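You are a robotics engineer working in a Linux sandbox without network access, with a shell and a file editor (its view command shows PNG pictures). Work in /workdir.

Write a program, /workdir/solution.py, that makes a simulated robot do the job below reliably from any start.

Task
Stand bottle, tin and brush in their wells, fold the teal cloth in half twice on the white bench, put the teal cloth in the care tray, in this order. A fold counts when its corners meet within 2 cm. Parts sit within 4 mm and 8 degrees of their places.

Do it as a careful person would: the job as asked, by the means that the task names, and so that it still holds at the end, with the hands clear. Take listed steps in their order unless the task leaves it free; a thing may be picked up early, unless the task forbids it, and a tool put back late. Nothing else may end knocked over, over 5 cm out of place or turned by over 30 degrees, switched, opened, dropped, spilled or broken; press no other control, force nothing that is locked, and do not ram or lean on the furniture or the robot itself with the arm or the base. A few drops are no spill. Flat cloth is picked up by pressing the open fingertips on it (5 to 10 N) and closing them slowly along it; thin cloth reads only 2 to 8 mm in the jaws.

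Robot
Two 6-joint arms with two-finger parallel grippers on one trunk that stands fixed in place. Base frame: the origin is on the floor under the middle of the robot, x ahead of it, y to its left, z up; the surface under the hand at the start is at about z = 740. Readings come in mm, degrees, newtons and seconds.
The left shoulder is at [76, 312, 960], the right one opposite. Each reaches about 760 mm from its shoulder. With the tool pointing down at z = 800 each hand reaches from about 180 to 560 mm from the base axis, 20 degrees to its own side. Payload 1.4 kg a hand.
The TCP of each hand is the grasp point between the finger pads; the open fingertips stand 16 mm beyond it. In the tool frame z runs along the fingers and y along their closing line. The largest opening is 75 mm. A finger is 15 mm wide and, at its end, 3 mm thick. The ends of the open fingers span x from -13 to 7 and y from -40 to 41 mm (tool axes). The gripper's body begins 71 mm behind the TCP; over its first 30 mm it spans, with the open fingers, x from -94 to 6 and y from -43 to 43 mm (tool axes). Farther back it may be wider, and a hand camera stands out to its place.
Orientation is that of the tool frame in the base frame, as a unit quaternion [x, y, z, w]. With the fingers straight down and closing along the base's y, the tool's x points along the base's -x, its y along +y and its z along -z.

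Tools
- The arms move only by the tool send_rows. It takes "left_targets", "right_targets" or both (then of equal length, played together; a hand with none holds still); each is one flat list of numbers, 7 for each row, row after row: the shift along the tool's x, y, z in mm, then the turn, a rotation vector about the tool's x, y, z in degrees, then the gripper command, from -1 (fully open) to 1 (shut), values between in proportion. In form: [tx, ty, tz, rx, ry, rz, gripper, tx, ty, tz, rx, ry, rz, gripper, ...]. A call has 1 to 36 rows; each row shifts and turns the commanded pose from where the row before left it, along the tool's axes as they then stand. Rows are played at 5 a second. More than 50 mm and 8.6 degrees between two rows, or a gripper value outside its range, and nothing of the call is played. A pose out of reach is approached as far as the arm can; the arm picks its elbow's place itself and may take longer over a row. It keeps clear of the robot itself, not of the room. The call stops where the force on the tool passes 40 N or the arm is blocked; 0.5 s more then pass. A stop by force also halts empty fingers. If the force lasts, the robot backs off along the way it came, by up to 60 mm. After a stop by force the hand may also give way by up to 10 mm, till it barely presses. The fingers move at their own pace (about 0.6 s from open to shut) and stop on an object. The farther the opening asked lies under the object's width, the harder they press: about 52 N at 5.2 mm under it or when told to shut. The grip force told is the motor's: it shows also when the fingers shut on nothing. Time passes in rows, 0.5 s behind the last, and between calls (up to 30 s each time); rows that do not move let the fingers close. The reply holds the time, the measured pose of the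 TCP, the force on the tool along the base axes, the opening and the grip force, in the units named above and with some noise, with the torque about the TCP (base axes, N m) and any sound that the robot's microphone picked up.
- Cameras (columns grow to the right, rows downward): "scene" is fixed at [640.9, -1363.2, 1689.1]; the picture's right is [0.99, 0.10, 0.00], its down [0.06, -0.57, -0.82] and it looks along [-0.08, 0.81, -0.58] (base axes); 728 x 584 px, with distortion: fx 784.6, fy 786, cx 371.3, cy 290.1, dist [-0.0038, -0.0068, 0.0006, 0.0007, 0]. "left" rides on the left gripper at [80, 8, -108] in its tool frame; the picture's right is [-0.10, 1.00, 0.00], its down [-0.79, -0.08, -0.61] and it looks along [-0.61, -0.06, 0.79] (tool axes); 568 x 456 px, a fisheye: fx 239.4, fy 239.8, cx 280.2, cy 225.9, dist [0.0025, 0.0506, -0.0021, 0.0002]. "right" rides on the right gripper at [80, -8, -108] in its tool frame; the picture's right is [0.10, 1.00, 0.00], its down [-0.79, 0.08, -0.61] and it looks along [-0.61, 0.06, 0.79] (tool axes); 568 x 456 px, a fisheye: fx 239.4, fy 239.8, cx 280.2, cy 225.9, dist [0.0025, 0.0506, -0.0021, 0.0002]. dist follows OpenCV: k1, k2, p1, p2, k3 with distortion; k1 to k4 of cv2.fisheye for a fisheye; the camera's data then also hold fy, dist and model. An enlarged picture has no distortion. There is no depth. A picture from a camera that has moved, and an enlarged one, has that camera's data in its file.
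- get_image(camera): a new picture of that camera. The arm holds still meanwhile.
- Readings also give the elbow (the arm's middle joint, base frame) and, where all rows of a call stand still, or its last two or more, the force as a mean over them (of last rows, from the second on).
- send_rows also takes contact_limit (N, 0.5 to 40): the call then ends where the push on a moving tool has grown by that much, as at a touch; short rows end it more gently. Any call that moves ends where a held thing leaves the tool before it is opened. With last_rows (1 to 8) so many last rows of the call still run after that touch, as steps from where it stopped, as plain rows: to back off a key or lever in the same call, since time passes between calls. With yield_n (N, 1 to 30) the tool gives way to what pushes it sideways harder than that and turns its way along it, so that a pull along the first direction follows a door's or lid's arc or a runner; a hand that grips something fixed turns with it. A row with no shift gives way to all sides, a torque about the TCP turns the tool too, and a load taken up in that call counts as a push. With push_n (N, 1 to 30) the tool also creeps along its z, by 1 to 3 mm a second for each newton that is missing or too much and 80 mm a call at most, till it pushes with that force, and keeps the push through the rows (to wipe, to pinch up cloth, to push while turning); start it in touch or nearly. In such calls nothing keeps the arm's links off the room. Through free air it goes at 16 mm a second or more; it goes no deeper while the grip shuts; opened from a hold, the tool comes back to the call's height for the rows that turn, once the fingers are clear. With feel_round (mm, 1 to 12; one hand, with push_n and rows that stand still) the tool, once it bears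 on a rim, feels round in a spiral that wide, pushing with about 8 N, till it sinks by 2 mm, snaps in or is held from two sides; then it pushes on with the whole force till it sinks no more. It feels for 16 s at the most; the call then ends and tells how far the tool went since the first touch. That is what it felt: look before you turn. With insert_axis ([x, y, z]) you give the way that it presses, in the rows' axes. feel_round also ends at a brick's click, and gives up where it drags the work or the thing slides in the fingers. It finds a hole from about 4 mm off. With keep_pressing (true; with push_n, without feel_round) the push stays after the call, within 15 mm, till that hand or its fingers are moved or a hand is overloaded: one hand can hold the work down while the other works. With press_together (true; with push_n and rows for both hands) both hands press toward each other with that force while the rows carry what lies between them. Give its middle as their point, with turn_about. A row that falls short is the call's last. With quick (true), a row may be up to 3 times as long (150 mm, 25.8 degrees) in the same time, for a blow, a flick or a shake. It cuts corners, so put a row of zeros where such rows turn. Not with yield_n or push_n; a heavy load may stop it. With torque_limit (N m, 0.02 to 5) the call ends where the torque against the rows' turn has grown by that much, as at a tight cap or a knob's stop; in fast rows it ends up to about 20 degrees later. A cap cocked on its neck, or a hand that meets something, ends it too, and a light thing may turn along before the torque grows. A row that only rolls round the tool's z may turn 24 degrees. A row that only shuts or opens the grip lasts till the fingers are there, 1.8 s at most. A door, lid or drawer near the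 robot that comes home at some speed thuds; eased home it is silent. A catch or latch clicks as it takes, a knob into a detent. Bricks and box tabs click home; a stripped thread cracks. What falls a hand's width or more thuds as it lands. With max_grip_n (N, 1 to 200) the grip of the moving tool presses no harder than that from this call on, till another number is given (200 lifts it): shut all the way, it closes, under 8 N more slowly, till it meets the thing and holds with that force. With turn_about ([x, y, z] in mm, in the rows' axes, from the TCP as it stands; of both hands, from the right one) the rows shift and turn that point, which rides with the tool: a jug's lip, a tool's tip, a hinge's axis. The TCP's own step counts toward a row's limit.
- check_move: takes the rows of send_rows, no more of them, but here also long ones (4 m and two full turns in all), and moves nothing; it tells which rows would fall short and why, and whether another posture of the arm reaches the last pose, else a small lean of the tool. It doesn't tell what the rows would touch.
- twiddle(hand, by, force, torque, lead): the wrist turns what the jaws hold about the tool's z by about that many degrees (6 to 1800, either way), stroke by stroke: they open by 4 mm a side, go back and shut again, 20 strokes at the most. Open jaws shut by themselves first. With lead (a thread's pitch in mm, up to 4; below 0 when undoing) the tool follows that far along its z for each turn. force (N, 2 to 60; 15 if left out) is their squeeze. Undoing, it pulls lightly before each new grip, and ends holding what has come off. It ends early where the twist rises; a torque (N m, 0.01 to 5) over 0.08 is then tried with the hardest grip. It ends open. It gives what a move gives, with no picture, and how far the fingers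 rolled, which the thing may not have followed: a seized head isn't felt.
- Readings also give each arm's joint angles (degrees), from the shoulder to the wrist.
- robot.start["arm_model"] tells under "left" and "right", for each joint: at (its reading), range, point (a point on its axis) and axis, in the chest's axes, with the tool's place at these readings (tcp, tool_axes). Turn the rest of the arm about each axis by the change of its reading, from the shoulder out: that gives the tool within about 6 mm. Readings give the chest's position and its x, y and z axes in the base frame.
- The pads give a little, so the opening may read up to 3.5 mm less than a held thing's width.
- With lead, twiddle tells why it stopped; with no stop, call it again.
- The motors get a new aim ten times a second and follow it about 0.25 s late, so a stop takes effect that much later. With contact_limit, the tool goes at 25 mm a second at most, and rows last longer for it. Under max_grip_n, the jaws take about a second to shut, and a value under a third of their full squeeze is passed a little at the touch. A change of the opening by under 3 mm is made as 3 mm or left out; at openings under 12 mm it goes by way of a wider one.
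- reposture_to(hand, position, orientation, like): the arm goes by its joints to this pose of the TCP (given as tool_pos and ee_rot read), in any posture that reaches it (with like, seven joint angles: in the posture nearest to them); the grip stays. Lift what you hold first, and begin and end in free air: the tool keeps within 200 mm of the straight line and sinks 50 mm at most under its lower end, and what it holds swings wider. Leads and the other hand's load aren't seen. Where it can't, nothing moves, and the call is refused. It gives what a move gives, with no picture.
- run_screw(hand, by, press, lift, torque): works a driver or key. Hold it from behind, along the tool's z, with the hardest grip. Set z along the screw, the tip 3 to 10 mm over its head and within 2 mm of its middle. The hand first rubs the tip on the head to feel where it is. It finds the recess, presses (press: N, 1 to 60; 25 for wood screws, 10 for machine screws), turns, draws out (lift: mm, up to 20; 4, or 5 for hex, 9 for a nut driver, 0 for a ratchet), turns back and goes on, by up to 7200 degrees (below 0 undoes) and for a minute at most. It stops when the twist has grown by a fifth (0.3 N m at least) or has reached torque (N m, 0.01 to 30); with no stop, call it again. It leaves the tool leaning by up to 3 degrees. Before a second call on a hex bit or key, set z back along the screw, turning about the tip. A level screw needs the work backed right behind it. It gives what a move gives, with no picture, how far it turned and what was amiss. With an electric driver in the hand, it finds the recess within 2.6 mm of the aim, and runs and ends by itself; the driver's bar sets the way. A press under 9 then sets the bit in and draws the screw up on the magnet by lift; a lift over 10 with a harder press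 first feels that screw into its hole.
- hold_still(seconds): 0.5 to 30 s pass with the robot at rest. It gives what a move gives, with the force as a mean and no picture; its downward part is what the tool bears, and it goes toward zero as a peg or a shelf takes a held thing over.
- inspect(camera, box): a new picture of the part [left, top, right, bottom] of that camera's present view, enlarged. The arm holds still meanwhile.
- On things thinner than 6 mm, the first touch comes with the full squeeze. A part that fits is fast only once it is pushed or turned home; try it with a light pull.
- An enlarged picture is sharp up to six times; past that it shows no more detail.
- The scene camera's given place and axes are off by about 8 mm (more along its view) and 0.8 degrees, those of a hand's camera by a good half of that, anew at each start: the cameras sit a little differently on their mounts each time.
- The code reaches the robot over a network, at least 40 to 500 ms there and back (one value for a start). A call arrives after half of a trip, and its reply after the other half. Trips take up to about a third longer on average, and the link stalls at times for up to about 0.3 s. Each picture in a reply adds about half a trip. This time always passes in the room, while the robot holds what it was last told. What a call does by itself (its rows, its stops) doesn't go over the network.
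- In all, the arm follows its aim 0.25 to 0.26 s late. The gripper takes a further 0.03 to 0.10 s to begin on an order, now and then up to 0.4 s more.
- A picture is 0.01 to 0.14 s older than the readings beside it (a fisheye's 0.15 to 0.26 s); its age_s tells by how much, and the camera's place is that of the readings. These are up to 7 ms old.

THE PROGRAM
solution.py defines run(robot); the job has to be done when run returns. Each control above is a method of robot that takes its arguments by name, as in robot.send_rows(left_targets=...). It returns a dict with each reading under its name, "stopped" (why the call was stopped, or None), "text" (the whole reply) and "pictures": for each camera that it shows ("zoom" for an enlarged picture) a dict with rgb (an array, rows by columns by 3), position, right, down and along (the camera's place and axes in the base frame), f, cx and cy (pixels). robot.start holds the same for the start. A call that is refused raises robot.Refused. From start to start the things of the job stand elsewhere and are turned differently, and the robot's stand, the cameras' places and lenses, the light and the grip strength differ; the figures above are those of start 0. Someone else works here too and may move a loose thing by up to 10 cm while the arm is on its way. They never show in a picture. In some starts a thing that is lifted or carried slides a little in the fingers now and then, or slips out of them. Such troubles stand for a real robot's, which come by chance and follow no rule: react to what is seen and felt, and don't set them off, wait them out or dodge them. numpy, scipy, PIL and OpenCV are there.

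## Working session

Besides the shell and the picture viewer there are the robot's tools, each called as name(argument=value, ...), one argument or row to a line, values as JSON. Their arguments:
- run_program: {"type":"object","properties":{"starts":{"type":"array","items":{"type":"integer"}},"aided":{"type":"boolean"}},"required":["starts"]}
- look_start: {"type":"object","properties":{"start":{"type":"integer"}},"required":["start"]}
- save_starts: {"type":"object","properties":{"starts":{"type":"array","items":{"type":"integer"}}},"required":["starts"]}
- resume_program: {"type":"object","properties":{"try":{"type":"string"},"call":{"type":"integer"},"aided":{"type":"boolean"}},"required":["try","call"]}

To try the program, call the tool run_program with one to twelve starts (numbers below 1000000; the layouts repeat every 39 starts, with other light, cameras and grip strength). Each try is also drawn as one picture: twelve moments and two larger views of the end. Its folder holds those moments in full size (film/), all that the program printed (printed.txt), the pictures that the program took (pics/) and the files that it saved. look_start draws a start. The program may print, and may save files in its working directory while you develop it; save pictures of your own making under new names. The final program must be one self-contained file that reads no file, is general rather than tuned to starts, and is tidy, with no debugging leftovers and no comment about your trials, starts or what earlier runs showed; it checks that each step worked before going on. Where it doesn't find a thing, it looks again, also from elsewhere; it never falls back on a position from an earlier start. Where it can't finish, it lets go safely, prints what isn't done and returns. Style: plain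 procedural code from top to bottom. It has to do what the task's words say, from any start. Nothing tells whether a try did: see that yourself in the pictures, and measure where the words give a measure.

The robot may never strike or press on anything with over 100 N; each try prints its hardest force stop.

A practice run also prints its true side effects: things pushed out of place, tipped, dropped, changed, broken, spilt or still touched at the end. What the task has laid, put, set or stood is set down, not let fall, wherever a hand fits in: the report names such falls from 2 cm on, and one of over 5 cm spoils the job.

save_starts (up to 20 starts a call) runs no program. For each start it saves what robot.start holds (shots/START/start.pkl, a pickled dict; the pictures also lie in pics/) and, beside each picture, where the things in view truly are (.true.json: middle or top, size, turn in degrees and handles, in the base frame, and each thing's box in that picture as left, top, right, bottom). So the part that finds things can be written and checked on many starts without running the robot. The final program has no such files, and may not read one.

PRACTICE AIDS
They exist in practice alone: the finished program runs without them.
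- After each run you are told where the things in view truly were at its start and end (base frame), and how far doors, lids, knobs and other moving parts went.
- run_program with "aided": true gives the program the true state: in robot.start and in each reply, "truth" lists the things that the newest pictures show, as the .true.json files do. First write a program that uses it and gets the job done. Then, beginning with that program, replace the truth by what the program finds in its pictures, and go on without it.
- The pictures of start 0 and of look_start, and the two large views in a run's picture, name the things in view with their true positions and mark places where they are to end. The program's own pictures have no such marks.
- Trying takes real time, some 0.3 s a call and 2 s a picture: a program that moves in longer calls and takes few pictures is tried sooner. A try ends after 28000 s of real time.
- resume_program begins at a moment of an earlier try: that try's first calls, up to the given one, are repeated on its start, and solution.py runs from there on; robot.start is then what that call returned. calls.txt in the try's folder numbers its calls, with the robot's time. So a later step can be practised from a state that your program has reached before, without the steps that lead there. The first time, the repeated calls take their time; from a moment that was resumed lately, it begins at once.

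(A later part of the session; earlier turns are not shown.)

run_program(
  starts=[3035,3036,3037,3038,3039,3040,3041,3042,3043,3044,3045,3046],
)

```text
start 3035: the program ran to its end; ended at 440 s after 386 calls; force stops 1, the hardest at 40 N; side effects: none; picture: runs/099_start3035/film.png
truly, at the start (base frame, mm): polish bottle middle [495.0, 374.0, 797.0], turned 24.0 degrees; wax tin middle [687.0, 378.0, 756.0], turned -178.0 degrees; upholstery brush middle [445.0, 485.0, 758.0], turned -170.0 degrees; teal cloth middle [541.0, 135.0, 741.0], its own corners [[365.0, 313.0, 741.0], [367.0, -31.0, 741.0], [708.0, -35.0, 741.0], [707.0, 308.0, 741.0]], 100% lying open; white bench top [645.0, 135.0, 740.0], turned -90.0 degrees; care tray top [461.0, -175.0, 744.0], turned -90.0 degrees; care tray middle [495.0, -175.0, 752.0], turned -90.0 degrees
truly, at the end (base frame, mm): polish bottle middle [605.0, -94.0, 801.0], turned -51.0 degrees; wax tin middle [605.0, -152.0, 760.0], turned 157.0 degrees; upholstery brush middle [604.0, -234.0, 762.0], turned 89.0 degrees; teal cloth middle [452.0, -183.0, 750.0], its own corners [[537.0, -102.0, 746.0], [533.0, -103.0, 748.0], [525.0, -106.0, 752.0], [530.0, -101.0, 745.0]], 25% lying open; white bench top [645.0, 135.0, 740.0], turned -90.0 degrees; care tray top [461.0, -175.0, 744.0], turned -90.0 degrees; care tray middle [495.0, -175.0, 752.0], turned -90.0 degrees
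The job is done.

start 3036: the program ran to its end; ended at 621 s after 442 calls; force stops 0; side effects: none; picture: runs/099_start3036/film.png
truly, at the start (base frame, mm): polish bottle middle [585.0, 282.0, 797.0], turned 107.0 degrees; wax tin middle [491.0, 274.0, 756.0], turned -21.0 degrees; upholstery brush middle [372.0, 333.0, 758.0], turned -79.0 degrees; teal cloth middle [577.0, 23.0, 741.0], its own corners [[434.0, 229.0, 741.0], [376.0, -110.0, 741.0], [712.0, -174.0, 741.0], [770.0, 164.0, 741.0]], 100% lying open; white bench top [645.0, -15.0, 740.0], turned -90.0 degrees; care tray top [461.0, -325.0, 744.0], turned -90.0 degrees; care tray middle [495.0, -325.0, 752.0], turned -90.0 degrees
truly, at the end (base frame, mm): polish bottle middle [605.0, -244.0, 801.0], turned 54.0 degrees; wax tin middle [605.0, -302.0, 760.0], turned -30.0 degrees; upholstery brush middle [606.0, -385.0, 762.0], turned 90.0 degrees; teal cloth middle [445.0, -328.0, 751.0], its own corners [[526.0, -250.0, 747.0], [518.0, -243.0, 747.0], [519.0, -248.0, 750.0], [528.0, -249.0, 745.0]], 27% lying open; white bench top [645.0, -15.0, 740.0], turned -90.0 degrees; care tray top [461.0, -325.0, 744.0], turned -90.0 degrees; care tray middle [495.0, -325.0, 752.0], turned -90.0 degrees
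The job is done.

start 3037: the program ran to its end; ended at 269 s after 216 calls; force stops 0; side effects: none; picture: runs/099_start3037/film.png
truly, at the start (base frame, mm): polish bottle middle [292.0, 376.0, 797.0], turned 74.0 degrees; wax tin middle [446.0, 465.0, 756.0], turned -152.0 degrees; upholstery brush middle [643.0, 392.0, 758.0], turned 28.0 degrees; teal cloth middle [419.0, 97.0, 741.0], its own corners [[255.0, 286.0, 741.0], [234.0, -57.0, 741.0], [574.0, -84.0, 741.0], [596.0, 258.0, 741.0]], 100% lying open; white bench top [545.0, 85.0, 740.0], turned -90.0 degrees; care tray top [361.0, -225.0, 744.0], turned -90.0 degrees; care tray middle [395.0, -225.0, 752.0], turned -90.0 degrees
truly, at the end (base frame, mm): polish bottle middle [506.0, -144.0, 801.0], turned -9.0 degrees; wax tin middle [505.0, -203.0, 760.0], turned 170.0 degrees; upholstery brush middle [738.0, 378.0, 758.0], turned 25.0 degrees; teal cloth middle [419.0, 97.0, 741.0], its own corners [[255.0, 286.0, 741.0], [234.0, -57.0, 741.0], [574.0, -84.0, 741.0], [596.0, 258.0, 741.0]], 100% lying open; white bench top [545.0, 85.0, 740.0], turned -90.0 degrees; care tray top [361.0, -225.0, 744.0], turned -90.0 degrees; care tray middle [395.0, -225.0, 752.0], turned -90.0 degrees
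Not done: stand the brush in its well; fold the cloth in half; fold it in half again; put it in the tray

start 3038: the program ran to its end; ended at 502 s after 369 calls; force stops 1, the hardest at 40 N; side effects: none; picture: runs/099_start3038/film.png
truly, at the start (base frame, mm): polish bottle middle [411.0, 470.0, 797.0], turned -111.0 degrees; wax tin middle [302.0, 489.0, 756.0], turned 40.0 degrees; upholstery brush middle [300.0, 381.0, 758.0], turned 31.0 degrees; teal cloth middle [395.0, 98.0, 741.0], its own corners [[220.0, 277.0, 741.0], [220.0, -66.0, 741.0], [561.0, -74.0, 741.0], [562.0, 270.0, 741.0]], 100% lying open; white bench top [495.0, 85.0, 740.0], turned -90.0 degrees; care tray top [311.0, -225.0, 744.0], turned -90.0 degrees; care tray middle [345.0, -225.0, 752.0], turned -90.0 degrees
truly, at the end (base frame, mm): polish bottle middle [455.0, -144.0, 801.0], turned 157.0 degrees; wax tin middle [456.0, -201.0, 760.0], turned -11.0 degrees; upholstery brush middle [455.0, -284.0, 762.0], turned 90.0 degrees; teal cloth middle [301.0, -228.0, 750.0], its own corners [[385.0, -148.0, 746.0], [378.0, -145.0, 747.0], [377.0, -150.0, 751.0], [382.0, -146.0, 745.0]], 27% lying open; white bench top [495.0, 85.0, 740.0], turned -90.0 degrees; care tray top [311.0, -225.0, 744.0], turned -90.0 degrees; care tray middle [345.0, -225.0, 752.0], turned -90.0 degrees
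The job is done.

start 3039: the program ran to its end; ended at 431 s after 347 calls; force stops 0; side effects: none; picture: runs/099_start3039/film.png
truly, at the start (base frame, mm): polish bottle middle [754.0, 149.0, 797.0], turned 147.0 degrees; wax tin middle [447.0, 194.0, 756.0], turned 158.0 degrees; upholstery brush middle [353.0, 233.0, 758.0], turned -112.0 degrees; teal cloth middle [533.0, -60.0, 741.0], its own corners [[360.0, 121.0, 741.0], [355.0, -222.0, 741.0], [697.0, -234.0, 741.0], [702.0, 109.0, 741.0]], 100% lying open; white bench top [645.0, -65.0, 740.0], turned -90.0 degrees; care tray top [461.0, -375.0, 744.0], turned -90.0 degrees; care tray middle [495.0, -375.0, 752.0], turned -90.0 degrees
truly, at the end (base frame, mm): polish bottle middle [606.0, -293.0, 801.0], turned 82.0 degrees; wax tin middle [605.0, -353.0, 760.0], turned 130.0 degrees; upholstery brush middle [605.0, -434.0, 762.0], turned -90.0 degrees; teal cloth middle [447.0, -375.0, 749.0], its own corners [[536.0, -297.0, 746.0], [529.0, -292.0, 747.0], [526.0, -299.0, 752.0], [528.0, -295.0, 745.0]], 26% lying open; white bench top [645.0, -65.0, 740.0], turned -90.0 degrees; care tray top [461.0, -375.0, 744.0], turned -90.0 degrees; care tray middle [495.0, -375.0, 752.0], turned -90.0 degrees
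The job is done.

start 3040: the program ran to its end; ended at 463 s after 381 calls; force stops 0; side effects: none; picture: runs/099_start3040/film.png
truly, at the start (base frame, mm): polish bottle middle [440.0, 261.0, 797.0], turned -43.0 degrees; wax tin middle [561.0, 242.0, 756.0], turned 129.0 degrees; upholstery brush middle [478.0, 366.0, 758.0], turned -28.0 degrees; teal cloth middle [539.0, 9.0, 741.0], its own corners [[361.0, 185.0, 741.0], [366.0, -158.0, 741.0], [708.0, -160.0, 741.0], [703.0, 183.0, 741.0]], 100% lying open; white bench top [595.0, -15.0, 740.0], turned -90.0 degrees; care tray top [411.0, -325.0, 744.0], turned -90.0 degrees; care tray middle [445.0, -325.0, 752.0], turned -90.0 degrees
truly, at the end (base frame, mm): polish bottle middle [556.0, -244.0, 801.0], turned -109.0 degrees; wax tin middle [556.0, -301.0, 760.0], turned 128.0 degrees; upholstery brush middle [554.0, -383.0, 762.0], turned -90.0 degrees; teal cloth middle [398.0, -332.0, 749.0], its own corners [[482.0, -250.0, 746.0], [475.0, -248.0, 747.0], [473.0, -253.0, 751.0], [476.0, -250.0, 745.0]], 26% lying open; white bench top [595.0, -15.0, 740.0], turned -90.0 degrees; care tray top [411.0, -325.0, 744.0], turned -90.0 degrees; care tray middle [445.0, -325.0, 752.0], turned -90.0 degrees
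The job is done.

start 3041: the program ran to its end; ended at 175 s after 143 calls; force stops 0; side effects: none; picture: runs/099_start3041/film.png
truly, at the start (base frame, mm): polish bottle middle [377.0, 232.0, 797.0], turned -61.0 degrees; wax tin middle [712.0, 150.0, 756.0], turned 19.0 degrees; upholstery brush middle [538.0, 304.0, 758.0], turned -164.0 degrees; teal cloth middle [458.0, 11.0, 741.0], its own corners [[269.0, 175.0, 741.0], [297.0, -167.0, 741.0], [637.0, -147.0, 741.0], [610.0, 195.0, 741.0]], 100% lying open; white bench top [595.0, -15.0, 740.0], turned -90.0 degrees; care tray top [411.0, -325.0, 744.0], turned -90.0 degrees; care tray middle [445.0, -325.0, 752.0], turned -90.0 degrees
truly, at the end (base frame, mm): polish bottle middle [555.0, -244.0, 801.0], turned -128.0 degrees; wax tin middle [769.0, 78.0, 756.0], turned 9.0 degrees; upholstery brush middle [538.0, 304.0, 758.0], turned -164.0 degrees; teal cloth middle [458.0, 11.0, 741.0], its own corners [[269.0, 175.0, 741.0], [297.0, -167.0, 741.0], [637.0, -147.0, 741.0], [610.0, 195.0, 741.0]], 100% lying open; white bench top [595.0, -15.0, 740.0], turned -90.0 degrees; care tray top [411.0, -325.0, 744.0], turned -90.0 degrees; care tray middle [445.0, -325.0, 752.0], turned -90.0 degrees
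Not done: stand the tin in its well; stand the brush in its well; fold the cloth in half; fold it in half again; put it in the tray

start 3042: the program ran to its end; ended at 447 s after 381 calls; force stops 0; side effects: none; picture: runs/099_start3042/film.png
truly, at the start (base frame, mm): polish bottle middle [370.0, 341.0, 797.0], turned 27.0 degrees; wax tin middle [521.0, 271.0, 756.0], turned -97.0 degrees; upholstery brush middle [617.0, 298.0, 758.0], turned 25.0 degrees; teal cloth middle [520.0, -2.0, 741.0], its own corners [[345.0, 176.0, 741.0], [345.0, -167.0, 741.0], [687.0, -173.0, 741.0], [686.0, 170.0, 741.0]], 100% lying open; white bench top [645.0, -15.0, 740.0], turned -90.0 degrees; care tray top [461.0, -325.0, 744.0], turned -90.0 degrees; care tray middle [495.0, -325.0, 752.0], turned -90.0 degrees
truly, at the end (base frame, mm): polish bottle middle [606.0, -244.0, 801.0], turned -52.0 degrees; wax tin middle [606.0, -301.0, 760.0], turned -120.0 degrees; upholstery brush middle [605.0, -384.0, 762.0], turned 91.0 degrees; teal cloth middle [456.0, -320.0, 750.0], its own corners [[551.0, -247.0, 746.0], [537.0, -238.0, 748.0], [537.0, -250.0, 756.0], [542.0, -245.0, 745.0]], 27% lying open; white bench top [645.0, -15.0, 740.0], turned -90.0 degrees; care tray top [461.0, -325.0, 744.0], turned -90.0 degrees; care tray middle [495.0, -325.0, 752.0], turned -90.0 degrees
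The job is done.

start 3043: the program ran to its end; ended at 526 s after 411 calls; force stops 0; side effects: none; picture: runs/099_start3043/film.png
truly, at the start (base frame, mm): polish bottle middle [296.0, 257.0, 797.0], turned -176.0 degrees; wax tin middle [392.0, 289.0, 756.0], turned 0.0 degrees; upholstery brush middle [310.0, 366.0, 758.0], turned -129.0 degrees; teal cloth middle [371.0, -19.0, 741.0], its own corners [[184.0, 148.0, 741.0], [207.0, -195.0, 741.0], [549.0, -179.0, 741.0], [526.0, 164.0, 741.0]], 100% lying open; white bench top [495.0, -15.0, 740.0], turned -90.0 degrees; care tray top [311.0, -325.0, 744.0], turned -90.0 degrees; care tray middle [345.0, -325.0, 752.0], turned -90.0 degrees
truly, at the end (base frame, mm): polish bottle middle [454.0, -244.0, 801.0], turned 122.0 degrees; wax tin middle [456.0, -302.0, 760.0], turned -1.0 degrees; upholstery brush middle [454.0, -383.0, 762.0], turned 90.0 degrees; teal cloth middle [306.0, -334.0, 749.0], its own corners [[393.0, -252.0, 746.0], [385.0, -252.0, 748.0], [384.0, -257.0, 754.0], [385.0, -251.0, 745.0]], 26% lying open; white bench top [495.0, -15.0, 740.0], turned -90.0 degrees; care tray top [311.0, -325.0, 744.0], turned -90.0 degrees; care tray middle [345.0, -325.0, 752.0], turned -90.0 degrees
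The job is done.

start 3044: the program ran to its end; ended at 553 s after 384 calls; force stops 0; side effects: none; picture: runs/099_start3044/film.png
truly, at the start (base frame, mm): polish bottle middle [345.0, 266.0, 797.0], turned 108.0 degrees; wax tin middle [505.0, 275.0, 756.0], turned 173.0 degrees; upholstery brush middle [419.0, 324.0, 758.0], turned 65.0 degrees; teal cloth middle [482.0, 43.0, 741.0], its own corners [[289.0, 202.0, 741.0], [325.0, -139.0, 741.0], [666.0, -110.0, 741.0], [630.0, 232.0, 741.0]], 100% lying open; white bench top [595.0, 35.0, 740.0], turned -90.0 degrees; care tray top [411.0, -275.0, 744.0], turned -90.0 degrees; care tray middle [445.0, -275.0, 752.0], turned -90.0 degrees
truly, at the end (base frame, mm): polish bottle middle [556.0, -194.0, 801.0], turned 38.0 degrees; wax tin middle [557.0, -252.0, 760.0], turned 159.0 degrees; upholstery brush middle [556.0, -335.0, 762.0], turned 90.0 degrees; teal cloth middle [400.0, -279.0, 750.0], its own corners [[485.0, -199.0, 746.0], [478.0, -196.0, 747.0], [477.0, -204.0, 749.0], [479.0, -198.0, 745.0]], 27% lying open; white bench top [595.0, 35.0, 740.0], turned -90.0 degrees; care tray top [411.0, -275.0, 744.0], turned -90.0 degrees; care tray middle [445.0, -275.0, 752.0], turned -90.0 degrees
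The job is done.

start 3045: the program ran to its end; ended at 483 s after 385 calls; force stops 0; side effects: none; picture: runs/099_start3045/film.png
truly, at the start (base frame, mm): polish bottle middle [488.0, 393.0, 797.0], turned 159.0 degrees; wax tin middle [574.0, 391.0, 756.0], turned 14.0 degrees; upholstery brush middle [317.0, 338.0, 758.0], turned 120.0 degrees; teal cloth middle [511.0, 112.0, 741.0], its own corners [[332.0, 286.0, 741.0], [340.0, -57.0, 741.0], [681.0, -55.0, 741.0], [673.0, 288.0, 741.0]], 100% lying open; white bench top [595.0, 85.0, 740.0], turned -90.0 degrees; care tray top [411.0, -225.0, 744.0], turned -90.0 degrees; care tray middle [445.0, -225.0, 752.0], turned -90.0 degrees
truly, at the end (base frame, mm): polish bottle middle [555.0, -144.0, 801.0], turned 90.0 degrees; wax tin middle [556.0, -202.0, 760.0], turned 8.0 degrees; upholstery brush middle [556.0, -286.0, 762.0], turned -90.0 degrees; teal cloth middle [407.0, -234.0, 750.0], its own corners [[492.0, -154.0, 746.0], [487.0, -153.0, 748.0], [487.0, -156.0, 754.0], [487.0, -153.0, 745.0]], 25% lying open; white bench top [595.0, 85.0, 740.0], turned -90.0 degrees; care tray top [411.0, -225.0, 744.0], turned -90.0 degrees; care tray middle [445.0, -225.0, 752.0], turned -90.0 degrees
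The job is done.

start 3046: the program ran to its end; ended at 500 s after 374 calls; force stops 0; side effects: none; picture: runs/099_start3046/film.png
truly, at the start (base frame, mm): polish bottle middle [372.0, 377.0, 797.0], turned 145.0 degrees; wax tin middle [294.0, 387.0, 756.0], turned 37.0 degrees; upholstery brush middle [508.0, 349.0, 758.0], turned 19.0 degrees; teal cloth middle [425.0, 114.0, 741.0], its own corners [[239.0, 281.0, 741.0], [261.0, -62.0, 741.0], [602.0, -47.0, 741.0], [580.0, 296.0, 741.0]], 100% lying open; white bench top [545.0, 85.0, 740.0], turned -90.0 degrees; care tray top [361.0, -225.0, 744.0], turned -90.0 degrees; care tray middle [395.0, -225.0, 752.0], turned -90.0 degrees
truly, at the end (base frame, mm): polish bottle middle [504.0, -143.0, 801.0], turned 64.0 degrees; wax tin middle [505.0, -203.0, 760.0], turned 12.0 degrees; upholstery brush middle [505.0, -284.0, 762.0], turned 90.0 degrees; teal cloth middle [359.0, -228.0, 749.0], its own corners [[442.0, -147.0, 746.0], [442.0, -145.0, 748.0], [445.0, -156.0, 751.0], [434.0, -144.0, 745.0]], 28% lying open; white bench top [545.0, 85.0, 740.0], turned -90.0 degrees; care tray top [361.0, -225.0, 744.0], turned -90.0 degrees; care tray middle [395.0, -225.0, 752.0], turned -90.0 degrees
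The job is done.
```

View /workdir/runs/099_start3037/film.png

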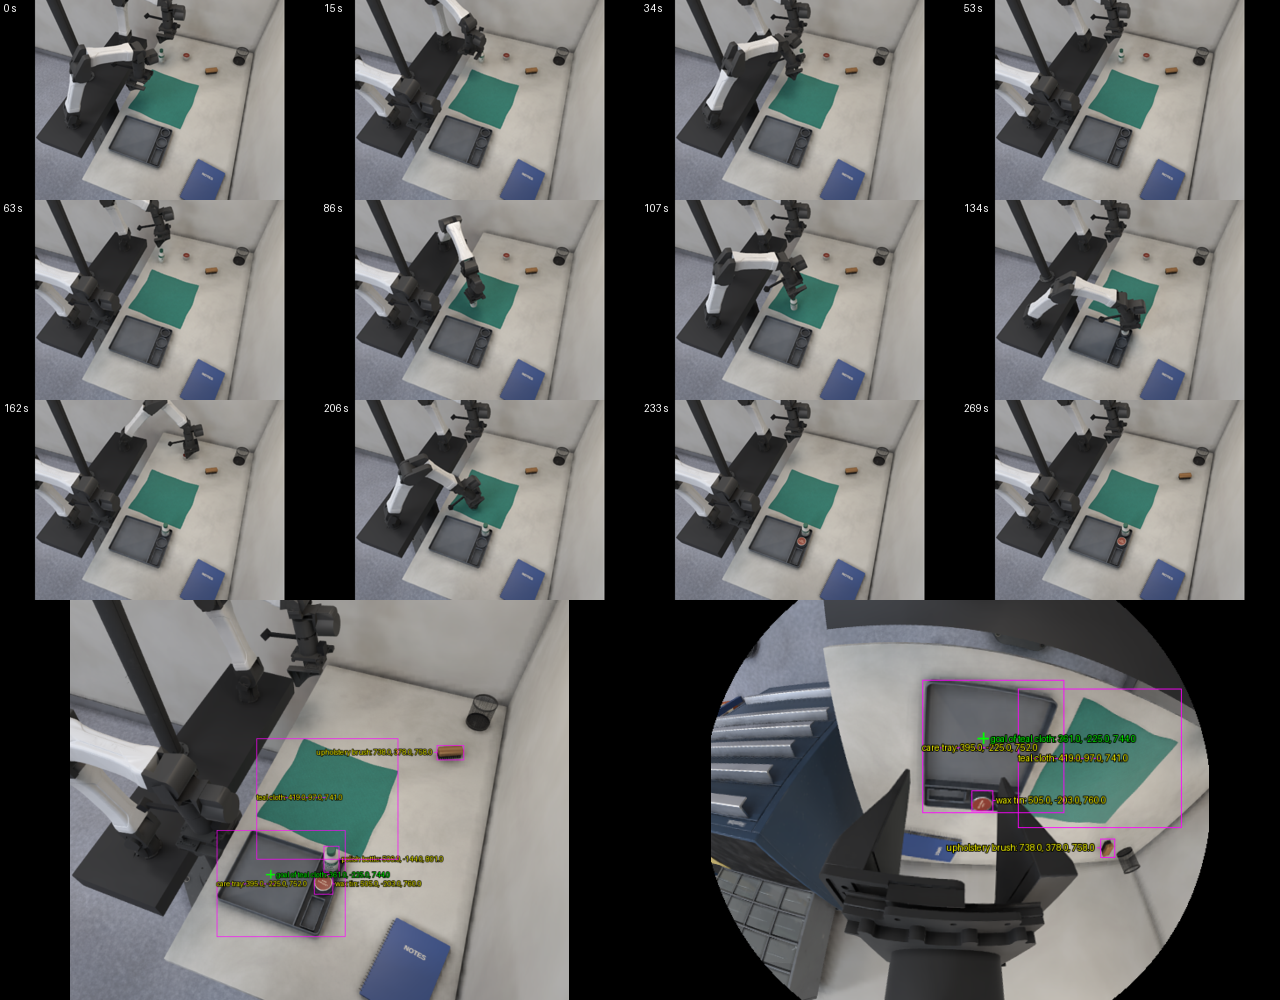

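```bash
cd /workdir && for s in 3037 3041; do tail -22 runs/099_start$s/calls.txt | tr '\n' ';'; echo; ls runs/099_start$s/pics | grep png | tail -12 | tr '\n' ' '; echo; done; cat runs/099_start3035/printed.txt; sed -n 62,250p src/e_plan.py
```

```text
195 244.4 s send_rows;196 245.3 s send_rows;197 245.6 s get_image;198 245.9 s inspect;199 246.3 s get_image;200 247.0 s inspect;201 251.1 s send_rows;202 253.3 s send_rows;203 254.3 s send_rows;204 254.5 s get_image;205 254.9 s inspect;206 256.6 s send_rows;207 257.6 s send_rows;208 257.8 s get_image;209 258.2 s inspect;210 259.7 s send_rows;211 260.9 s send_rows;212 261.1 s inspect;213 263.2 s send_rows;214 267.7 s send_rows;215 267.9 s get_image;216 268.7 s inspect;
223_zoom.png 227_left.png 228_zoom.png 229_left.png 230_zoom.png 234_left.png 235_zoom.png 238_left.png 239_zoom.png 243_zoom.png 246_scene.png 247_zoom.png 
122 151.2 s send_rows;123 152.1 s send_rows;124 152.3 s get_image;125 152.7 s inspect;126 153.0 s get_image;127 153.3 s inspect;128 158.0 s send_rows;129 160.3 s send_rows;130 161.2 s send_rows;131 161.5 s get_image;132 161.8 s inspect;133 163.5 s send_rows;134 164.4 s send_rows;135 164.7 s get_image;136 165.0 s inspect;137 166.4 s send_rows;138 167.5 s send_rows;139 167.7 s inspect;140 169.8 s send_rows;141 174.7 s send_rows;142 174.9 s get_image;143 175.3 s inspect;
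142_zoom.png 145_left.png 146_zoom.png 147_left.png 148_zoom.png 153_left.png 154_zoom.png 157_left.png 158_zoom.png 162_zoom.png 165_scene.png 166_zoom.png 
The job is done.


def clearance(side, pose, opening, target=None):
    """How far the hand keeps off everything; its fingers may be at the target and low over bench and tray."""
    fingers, rest = (points @ pose[1].T + pose[0] for points in hand_points(side, opening))
    rest = np.r_[rest, wrist_points(side, pose)]
    return min(free_space(fingers, [target], tray=False), free_space(rest), rest[:, 2].min() - BENCH)


def backed(pose, by):
    return pose[0] - by * pose[1][:, 2], pose[1]


def raised(pose, by):
    return pose[0] + by * UP, pose[1]


def within(pose, other):
    """The other pose as seen from pose."""
    return (other[0] - pose[0]) @ pose[1], pose[1].T @ other[1]


def onto(pose, local):
    return pose[0] + pose[1] @ local[0], pose[1] @ local[1]


def hand_for(place, held):
    """The pose of the hand that puts the held thing at place."""
    R = place[1] @ held[1].T
    return place[0] - R @ held[0], R


def standing(p, yaw=0.0):
    return np.asarray(p, float), rotv([0, 0, yaw])


def upright(place):
    return place[1][2, 2] > 0.7


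def middle_of(name, place):
    return place[0] + place[1][:, 2] * BLOCKS[name][-1][4] / 2


def grip_on(place, yaw, pitch, height):
    """The hand's pose with the lowest corners of its fingers at this height on a standing thing, or low on one that lies."""
    R = tool(yaw, pitch)
    drop = max(-(R @ [6, 0, 16])[2], -(R @ [-9, 0, 16])[2])
    tips = place[0] + place[1][:, 2] * height - (0 if upright(place) else 11) * UP
    return tips + drop * UP - at(R @ [0, 0, 9], 0), R


def worth(side, name, pose, opening, lift):
    """How good a pose at a thing is, with its ways in and out; below zero it will not do."""
    other_hand = arm_base(SIDES[side == 'left']) + [225, 0, 0]
    room = min(room_at(side, pose), room_at(side, raised(pose, lift)), norm((pose[0] - other_hand)[:2]) - 200)
    if room < 0:
        return room - 50
    ways = [backed(pose, BACK_OFF[name] * k) for k in (0, 0.5, 1)]
    room = min(room, room_at(side, ways[-1]))
    gap = min(clearance(side, way, opening, name) for way in ways)
    spin = abs(joints_for(side, *pose)[0][5])
    return min(room, gap - 3, 0) * 10 + min(room, 14) * 0.7 + min(gap, 16) - 0.025 * spin if min(room, gap - 3) >= 0 else min(room, gap - 3)


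def long_axis(name, place):
    """The level axis across which a thing has to be gripped, or None."""
    return place[1][:, 2] if not upright(place) else place[1][:, 0] if name == 'brush' else None


def yaws_for(side, name, place):
    if long_axis(name, place) is None:
        return heading(place[0] - arm_base(side)) + np.arange(-105.0, 106.0, 15.0)
    return heading(long_axis(name, place)) + np.array([0, 180.0])


def places_for(side, name, goal, held):
    """The poses in which the held thing may be set at goal, with the hand's for each."""
    if name == 'brush' and goal[1] is not None:
        radial = along(heading(goal[0] - arm_base(side)) + 90)
        turns = [rotv(-radial * lean) @ rotv([0, 0, turn]) @ goal[1] for turn in (0, 180) for lean in (0, 2, 4, 6, 9, 12, 16, 20, 24)]
        places = [(goal[0] + np.abs(R[2, :2]) @ [36, 13] * UP, R) for R in turns]
    else:
        # A tin that was taken up lying on its side may be set on its rim, from where it settles.
        pitch = angles_of(held[1].T)[2]
        lean = np.clip(np.clip(pitch, -32, 42) - pitch, -26, 26) if name == 'tin' and goal[1] is None and not upright(S['things'][name]) else 0
        axes = rotv(-lean * held[1][1])
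        places = [(goal[0] + 23 * norm(axes[2, :2]) * UP, rotv([0, 0, yaw]) @ axes) for yaw in range(0, 360, 10)]
    return [(place, hand_for(place, held)) for place in places]


def best_place(side, name, goal, held, lift):
    """The best of those poses: its worth, the thing's and the hand's."""
    rated = []
    for place, pose in places_for(side, name, goal, held):
        value, lean = worth(side, name, pose, THICKNESS[name] + 14, lift), np.degrees(np.arccos(min(place[1][2, 2], 1.0)))
        if side == 'left' and name == 'brush' and value >= 0:
            value = min(value, max(worth('right', name, grip_on(place, yaw, 5, 20), 57, 15) for yaw in yaws_for('right', name, place)))
        rated.append((value if value < 0 else max(value - 1.5 * lean, 0.1 - lean / 300), place, pose))
    return max(rated, key=lambda r: r[0])


def best_grip(side, name, goals, lift):
    """The grip on a thing that best serves to set it at one of the goals: its worth, the hand's pose and that goal."""
    place, best = S['things'][name], (-np.inf, None, None)
    for height in TIP_HEIGHTS[name]:
        for pitch in sorted(range(-30, 71, 5), key=lambda a: abs(a - 15)):
            cost = 0.06 * abs(pitch - 15) + 0.6 * max(pitch - 45, 0) + 0.2 * (height - TIP_HEIGHTS[name][0])
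            grips = [grip_on(place, yaw, pitch, height) for yaw in yaws_for(side, name, place)]
            grips = [g for g in grips if all(s != side or row_count(g, missed, 25.0, 18.0) > 1 for s, missed in S['missed'][-4:])]
            value, grip = max(((worth(side, name, g, THICKNESS[name] + 26, 18), g) for g in grips), key=lambda r: r[0], default=(-np.inf, None))
            for goal in goals:
                if value - cost * (value > 0) <= best[0]:
                    break
                both = min(value, best_place(side, name, goal, within(grip, place), lift)[0])
                both = both if both < 0 else max(both - cost, 0.0)
                if both > best[0]:
                    best = both, grip, goal
    return best


def handover_spots():
    """Places well inside the cloth that lie about as near to one arm as to the other."""
    outline = S['corners'][:, :2].astype(np.float32)
    grid = [p for p in level_grid(S['corners'].mean(0), (180, 180), 15.0).reshape(-1, 3)
            if cv2.pointPolygonTest(outline, tuple(p[:2]), True) > 55 and free_space(p[None] + 10 * UP) > 70]
    return [(min(grid, key=lambda p: sum((norm((p - arm_base(s))[:2]) - r) ** 2 for s, r in zip(SIDES, radii))), None)
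            for radii in ((450, 430), (540, 430))] if grid else []


def way_gap(side, poses, opening, name=None, held=None):
    """The least clearance and the least room of the joints along straight lines through poses."""
    gap = room = 99.0
    for a, b in zip(poses, poses[1:]):
        for pose in straight(a, b, int(row_count(a, b, 15.0, 8.0)) + 1):
            gap, room = min(gap, clearance(side, pose, opening, name)), min(room, room_at(side, pose))
            if held is not None:
                points = points_at(name, onto(pose, held))
                gap = min(gap, free_space(points, [name]), points[:, 2].min() - BENCH)
    return gap, room


def carry_way(side, name, held, start, end, sag):
    """The lowest free way for a held thing between two poses of the hand, raised by the sag of the loaded arm."""
    across = np.cross(UP, unit(at(end[0] - start[0], 0)))
    best = (-np.inf, None)
    shapes = [(rise, bow, late) for rise in (0, 20, 40, 70, 110) for bow in (0, -50, 50, -100, 100, -150, 150) for late in ((5, 3, 1, 0) if rise == 0 else (0,))]
    for rise, bow, late in sorted(shapes, key=lambda w: w[0] + 0.15 * abs(w[1]) - w[2]):
        low = min(start[0][2], end[0][2])
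        level = max(low + rise, end[0][2])
        way = [(at(start[0], max(start[0][2], low + rise)), start[1])]
        for k, (p, R) in enumerate(straight(start, end, 8), 1):
            z = way[0][0][2] + (level - way[0][0][2]) * np.clip((k - late) / 2, 0, 1)
            way.append((at(p + across * bow * np.sin(np.pi * k / 8), z), R))
        way = [leaned(side, raised(pose, sag), 1.0, 24) for pose in way + [end]]
        gap = way_gap(side, [raised(pose, -sag) for pose in way], THICKNESS[name], name, held)[0]
        room = min(room_at(side, pose) for pose in way)
        value = min(gap - min(9.0, way_gap(side, [end, end], THICKNESS[name], name, held)[0] - 1), room)
        if value > best[0]:
            best = value, way
        if value >= 0:
            break
    return best[1]


def over(side, pose):
    """The pose at a height where nothing is in the way, drawn toward the arm's base as far as its reach asks."""
    if pose[0][2] >= SAFE:
        return pose
    home = unit(at(arm_base(side) - pose[0], 0)) * np.sign(norm((arm_base(side) - pose[0])[:2]) - 330)
    for back in range(0, 120, 10):
        high = leaned(side, (at(pose[0] + home * back, SAFE), pose[1]), 4.0, 14)
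        if room_at(side, high) >= 4:
            break
    return high


def go_to(robot, goals):
    """Takes empty hands to poses, over the things where the straight way is not free. An idle arm that is near turns aside."""
    ways = {}
    for s, pose in goals.items():
        other = SIDES[s == 'left']
        if other not in goals and norm((where(other)[0] - pose[0])[:2]) < 280:
            aside = 40 * SIGN[other]
            travel(robot, {other: [over(other, where(other)), (at(arm_base(other) + 190 * along(aside), 1000.0), tool(aside, 8))]})
        here = true_pose(s, S['aim'][s])
        gap, room = way_gap(s, [here, pose], width(s)) if row_count(here, pose, 130.0, 50.0) < 1 else (0, 0)
        ways[s] = [pose] if gap > 8 and room > 0 else [over(s, here), over(s, pose), pose]
    return travel(robot, ways)
```

```bash
cd /workdir && cat src/a_kin.py; sed -n 1,42p src/b_move.py; sed -n 75,137p src/b_move.py
```

```text
"""Stows bottle, tin and brush in their wells, folds the cloth twice and lays it in the tray.

Lengths are in mm and angles in degrees. A pose is a pair (place, axes). Poses are planned where they
truly are; a model of each arm's errors, fitted from its camera's pictures, turns them into readings.
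"""
import cv2
import numpy as np
from scipy.ndimage import gaussian_filter1d
from scipy.optimize import least_squares
from scipy.spatial import cKDTree
from scipy.spatial.transform import Rotation as Rot

SIDES = ('left', 'right')
SIGN = {'left': 1.0, 'right': -1.0}
UP = np.array([0.0, 0.0, 1.0])
BENCH = 740.0
S = {}


# ---------------------------------------------------------------- geometry and arms

def rotv(v):
    return cv2.Rodrigues(np.radians(np.asarray(v, float)))[0]


def vec_of(R):
    return Rot.from_matrix(R).as_rotvec(degrees=True)


def norm(v):
    return np.linalg.norm(v, axis=-1)


def unit(v):
    return np.asarray(v, float) / np.maximum(norm(v), 1e-9)[..., None]


def wrap(a, period=360.0):
    return (a + period / 2) % period - period / 2


def heading(v):
    return np.degrees(np.arctan2(v[1], v[0]))


def along(a):
    return np.array([np.cos(np.radians(a)), np.sin(np.radians(a)), 0.0])


def at(p, z):
    return np.array([p[0], p[1], z], float)


def tool(yaw, pitch=0.0, roll=0.0):
    """Axes of a hand that points down with its back toward yaw, its tips swung that way by pitch and leftward by roll."""
    return rotv([0, 0, yaw]) @ rotv([roll, 0, 0]) @ rotv([0, -pitch, 0]) @ np.diag([-1.0, 1.0, -1.0])


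def arm_base(side):
    return np.array([60.0, 300.0 * SIGN[side], 960.0])


def joints_for(side, p, R):
    """Joint angles that put the TCP at p with axes R, and their least distance from a limit."""
    z = R[:, 2]
    w = p - 166.4 * z - 44.0 * R[:, 0] - arm_base(side)
    psi = heading(w)
    out, across = along(psi), along(psi + 90)
    pitch = np.arctan2(z @ out, -z[2])
    tilt = np.degrees(np.arcsin(np.clip(z @ across, -1, 1)))
    r = w @ out - 74.05 * np.sin(pitch) - 20.0
    h = w[2] + 74.05 * np.cos(pitch)
    c = (r * r + h * h - 264.0 ** 2 - 252.2 ** 2) / (2 * 264.0 * 252.2)
    bend = np.arccos(np.clip(c, -1, 1))
    lean = np.degrees(np.arctan2(r, h) - np.arctan2(252.2 * np.sin(bend), 264.0 + 252.2 * np.cos(bend)))
    elbow = np.degrees(bend) + 13.77
    wrist = 180 - np.degrees(pitch) - lean - elbow
    x0 = -(out * np.cos(pitch) + UP * np.sin(pitch))
    spin = np.degrees(np.arctan2(-x0 @ R[:, 1], x0 @ R[:, 0]))
    s = SIGN[side]
    stretch = (np.degrees(bend) - 12) / 2 - 100 * max(c - 1, 0)
    room = min(118 - lean, lean + 88, 175 - elbow, stretch, 88 - abs(wrist), 88 - abs(tilt), 118 - abs(spin), 130 - abs(psi))
    return np.array([-s * psi, lean, elbow, wrist, 90 + s * tilt, -s * spin]), room


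def links(side, q):
    """Places of shoulder, elbow, wrist and the hand's pivot at these joint angles."""
    out = along(-SIGN[side] * q[0])
    a = np.radians([q[1], q[1] + q[2] - 13.77, q[1] + q[2] + q[3]])
    steps = np.array([264.0, 252.2, 74.05])[:, None] * (np.sin(a)[:, None] * out + np.cos(a)[:, None] * UP)
    return arm_base(side) + 20 * out + np.vstack([np.zeros(3), np.cumsum(steps, 0)])


def pose_for(side, q):
    s = SIGN[side]
    R = tool(-s * q[0], 180 - q[1] - q[2] - q[3]) @ rotv([-s * (q[4] - 90), 0, 0]) @ rotv([0, 0, -s * q[5]])
    return links(side, q)[3] + 166.4 * R[:, 2] + 44.0 * R[:, 0], R


# The errors of an arm: shift of its base (3), offsets of its joints (6), sag of its wrist (1),
# shift and turn of its camera on the mount (6). ERROR_SPREAD is what to expect of each.
ERROR_SPREAD = np.array([15, 8, 5, 1, 0.8, 0.8, 3, 2, 2.5, 0.5, 4, 4, 4, 0.4, 0.4, 0.4])


def joint_errors(q, errors):
    d = errors[3:9].copy()
    d[3] += (0.4 + errors[9]) * np.sin(np.radians(q[1] + q[2] + q[3]))
    return d


def true_pose(side, pose, errors=None):
    """Where the hand is when it reads this pose."""
    errors = S['errors'][side] if errors is None else errors
    q = joints_for(side, *pose)[0]
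    p0, R0 = pose_for(side, q)
    p1, R1 = pose_for(side, q + joint_errors(q, errors))
    return pose[0] + p1 - p0 + errors[:3], R1 @ R0.T @ pose[1]


def reading_for(side, pose):
    """What the hand reads when it is at this pose."""
    errors = S['errors'][side]
    p = pose[0] - errors[:3]
    q = joints_for(side, p, pose[1])[0]
    p0, R0 = pose_for(side, q)
    p1, R1 = pose_for(side, q - joint_errors(q, errors))
    return p + p1 - p0, R1 @ R0.T @ pose[1]


# Outermost points of fingers, gripper body and camera in the tool frame.
HULL = np.array([[x, y, z] for x, half, z in ((6, 41, 16), (-9, 41, 16), (7, 64, -52), (-62, 64, -52), (-94, 44, -62),
                                              (72, 26, -110), (95, 26, -124)) for y in (-half, half)], float)


def off_body(side, pose):
    """How far a hand that reads this pose keeps off the robot's stand and the arm's base, beyond what the robot allows."""
    points = HULL @ pose[1].T + pose[0]
    d = points[:, ::2] - [150.0, 850.0]
    return min((norm(np.maximum(d, 0)) + np.minimum(d.max(1), 0)).min(), norm((points - arm_base(side))[:, :2]).min() - 55) - 16


def room_at(side, pose):
    """How far the joints stay from their limits, and the hand from the robot, at this pose; below zero it is out of reach."""
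    told = reading_for(side, pose)
    return min(joints_for(side, pose[0] - S['errors'][side][:3], pose[1])[1] + 3, joints_for(side, *told)[1], 3 + off_body(side, told))


def leaned(side, pose, room=4.0, most=60):
    """The pose with the fingertips swung away from the arm's base by no more than its reach asks."""
    across = along(heading(pose[0] - arm_base(side)) + 90)
    for lean in range(0, most + 1, 2):
        R = rotv(-across * lean) @ pose[1]
        if room_at(side, (pose[0], R)) >= room:
            break
    return pose[0], R


# ---------------------------------------------------------------- moving

def note(reply):
    if 'left_tool_pos' in reply:
        S['last'] = reply
    return reply


def reading(side):
    r = S['last']
    return np.array(r[side + '_tool_pos'], float), Rot.from_quat(r[side + '_ee_rot']).as_matrix()


def where(side):
    return true_pose(side, reading(side))


def width(side):
    return S['last'][side + '_gripper_width']


def squeeze(side):
    return S['last'][side + '_grasp_force']


def grip_for(opening):
    return float(np.clip(1 - opening / 37.5, -1, 1))


def begin(robot):
    S.clear()
    note(robot.start)
    S['errors'] = {s: np.zeros(16) for s in SIDES}
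    S['sightings'] = {s: [] for s in SIDES}
    S['tips'] = {s: [] for s in SIDES}
    S['things'], S['seated'], S['missed'] = {}, [], []
    S['aim'] = {s: reading(s) for s in SIDES}
    S['grip'] = {s: grip_for(width(s)) if squeeze(s) < 3 else 1.0 for s in SIDES}


def row_count(a, b, step, turn):
    return max(norm(b[0] - a[0]) / step, norm(vec_of(a[1].T @ b[1])) / turn)


def swing(side, a, b):
    """The most that a joint of shoulder or elbow turns between two poses."""
    return np.abs(joints_for(side, *b)[0] - joints_for(side, *a)[0])[:3].max()


def straight(a, b, n):
    v = vec_of(a[1].T @ b[1])
    return [(a[0] + (b[0] - a[0]) * k / n, a[1] @ rotv(v * k / n)) for k in range(1, n + 1)]


def by_joints(side, a, b, step, turn):
    qa, qb = joints_for(side, *a)[0], joints_for(side, *b)[0]
    fine = [pose_for(side, qa + (qb - qa) * k / 30) for k in range(31)]
    n = max(1, int(np.ceil(30 * max(row_count(u, v, step, turn) for u, v in zip(fine, fine[1:])))))
    return [pose_for(side, qa + (qb - qa) * k / n) for k in range(1, n + 1)]


def move(robot, goals, step=25.0, turn=7.0, opening=None, **options):
    """Takes the hands on straight lines through their poses, in step with each other, and evenly to an opening if one is given."""
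    goals = {s: [reading_for(s, pose) for pose in (g if isinstance(g, list) else [g])] for s, g in goals.items()}
    here = {s: S['aim'][s] for s in goals}
    paths = {s: [] for s in goals}
    for k in range(max(len(g) for g in goals.values())):
        there = {s: g[min(k, len(g) - 1)] for s, g in goals.items()}
        n = max(1, int(np.ceil(max(max(row_count(here[s], there[s], step, turn), swing(s, here[s], there[s]) / 6) for s in goals))))
        for s in goals:
            paths[s] += [(*pose, S['grip'][s]) for pose in straight(here[s], there[s], n)]
        here = there
    if opening is not None:
        paths = {s: [(p, R, g + (grip_for(opening) - g) * k / len(rows)) for k, (p, R, g) in enumerate(rows, 1)] for s, rows in paths.items()}
    return play(robot, paths, **options)


def travel(robot, goals, step=40.0, turn=8.0):
    """Takes the hands through free air by their joints, never much below the lower end of a leg."""
    paths = {}
    for s, g in goals.items():
        here, paths[s] = S['aim'][s], []
        for pose in g if isinstance(g, list) else [g]:
            there = reading_for(s, pose)
            floor = min(here[0][2], there[0][2])
            for p, R in by_joints(s, here, there, 0.9 * step, turn)[:-1]:
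                for z in np.arange(floor, p[2], -5.0):
                    if joints_for(s, at(p, z), R)[1] > 0:
                        p = at(p, z)
                        break
                paths[s].append((p, R))
            paths[s].append(there)
            here = there
        rows, here = [], S['aim'][s]
        for pose in paths[s]:
            rows += straight(here, pose, max(1, int(np.ceil(row_count(here, pose, 49.0, 8.5)))))
            here = pose
        paths[s] = [(*pose, S['grip'][s]) for pose in rows]
    why = play(robot, paths)
    take_up(goals, 0.3)
    return why
```

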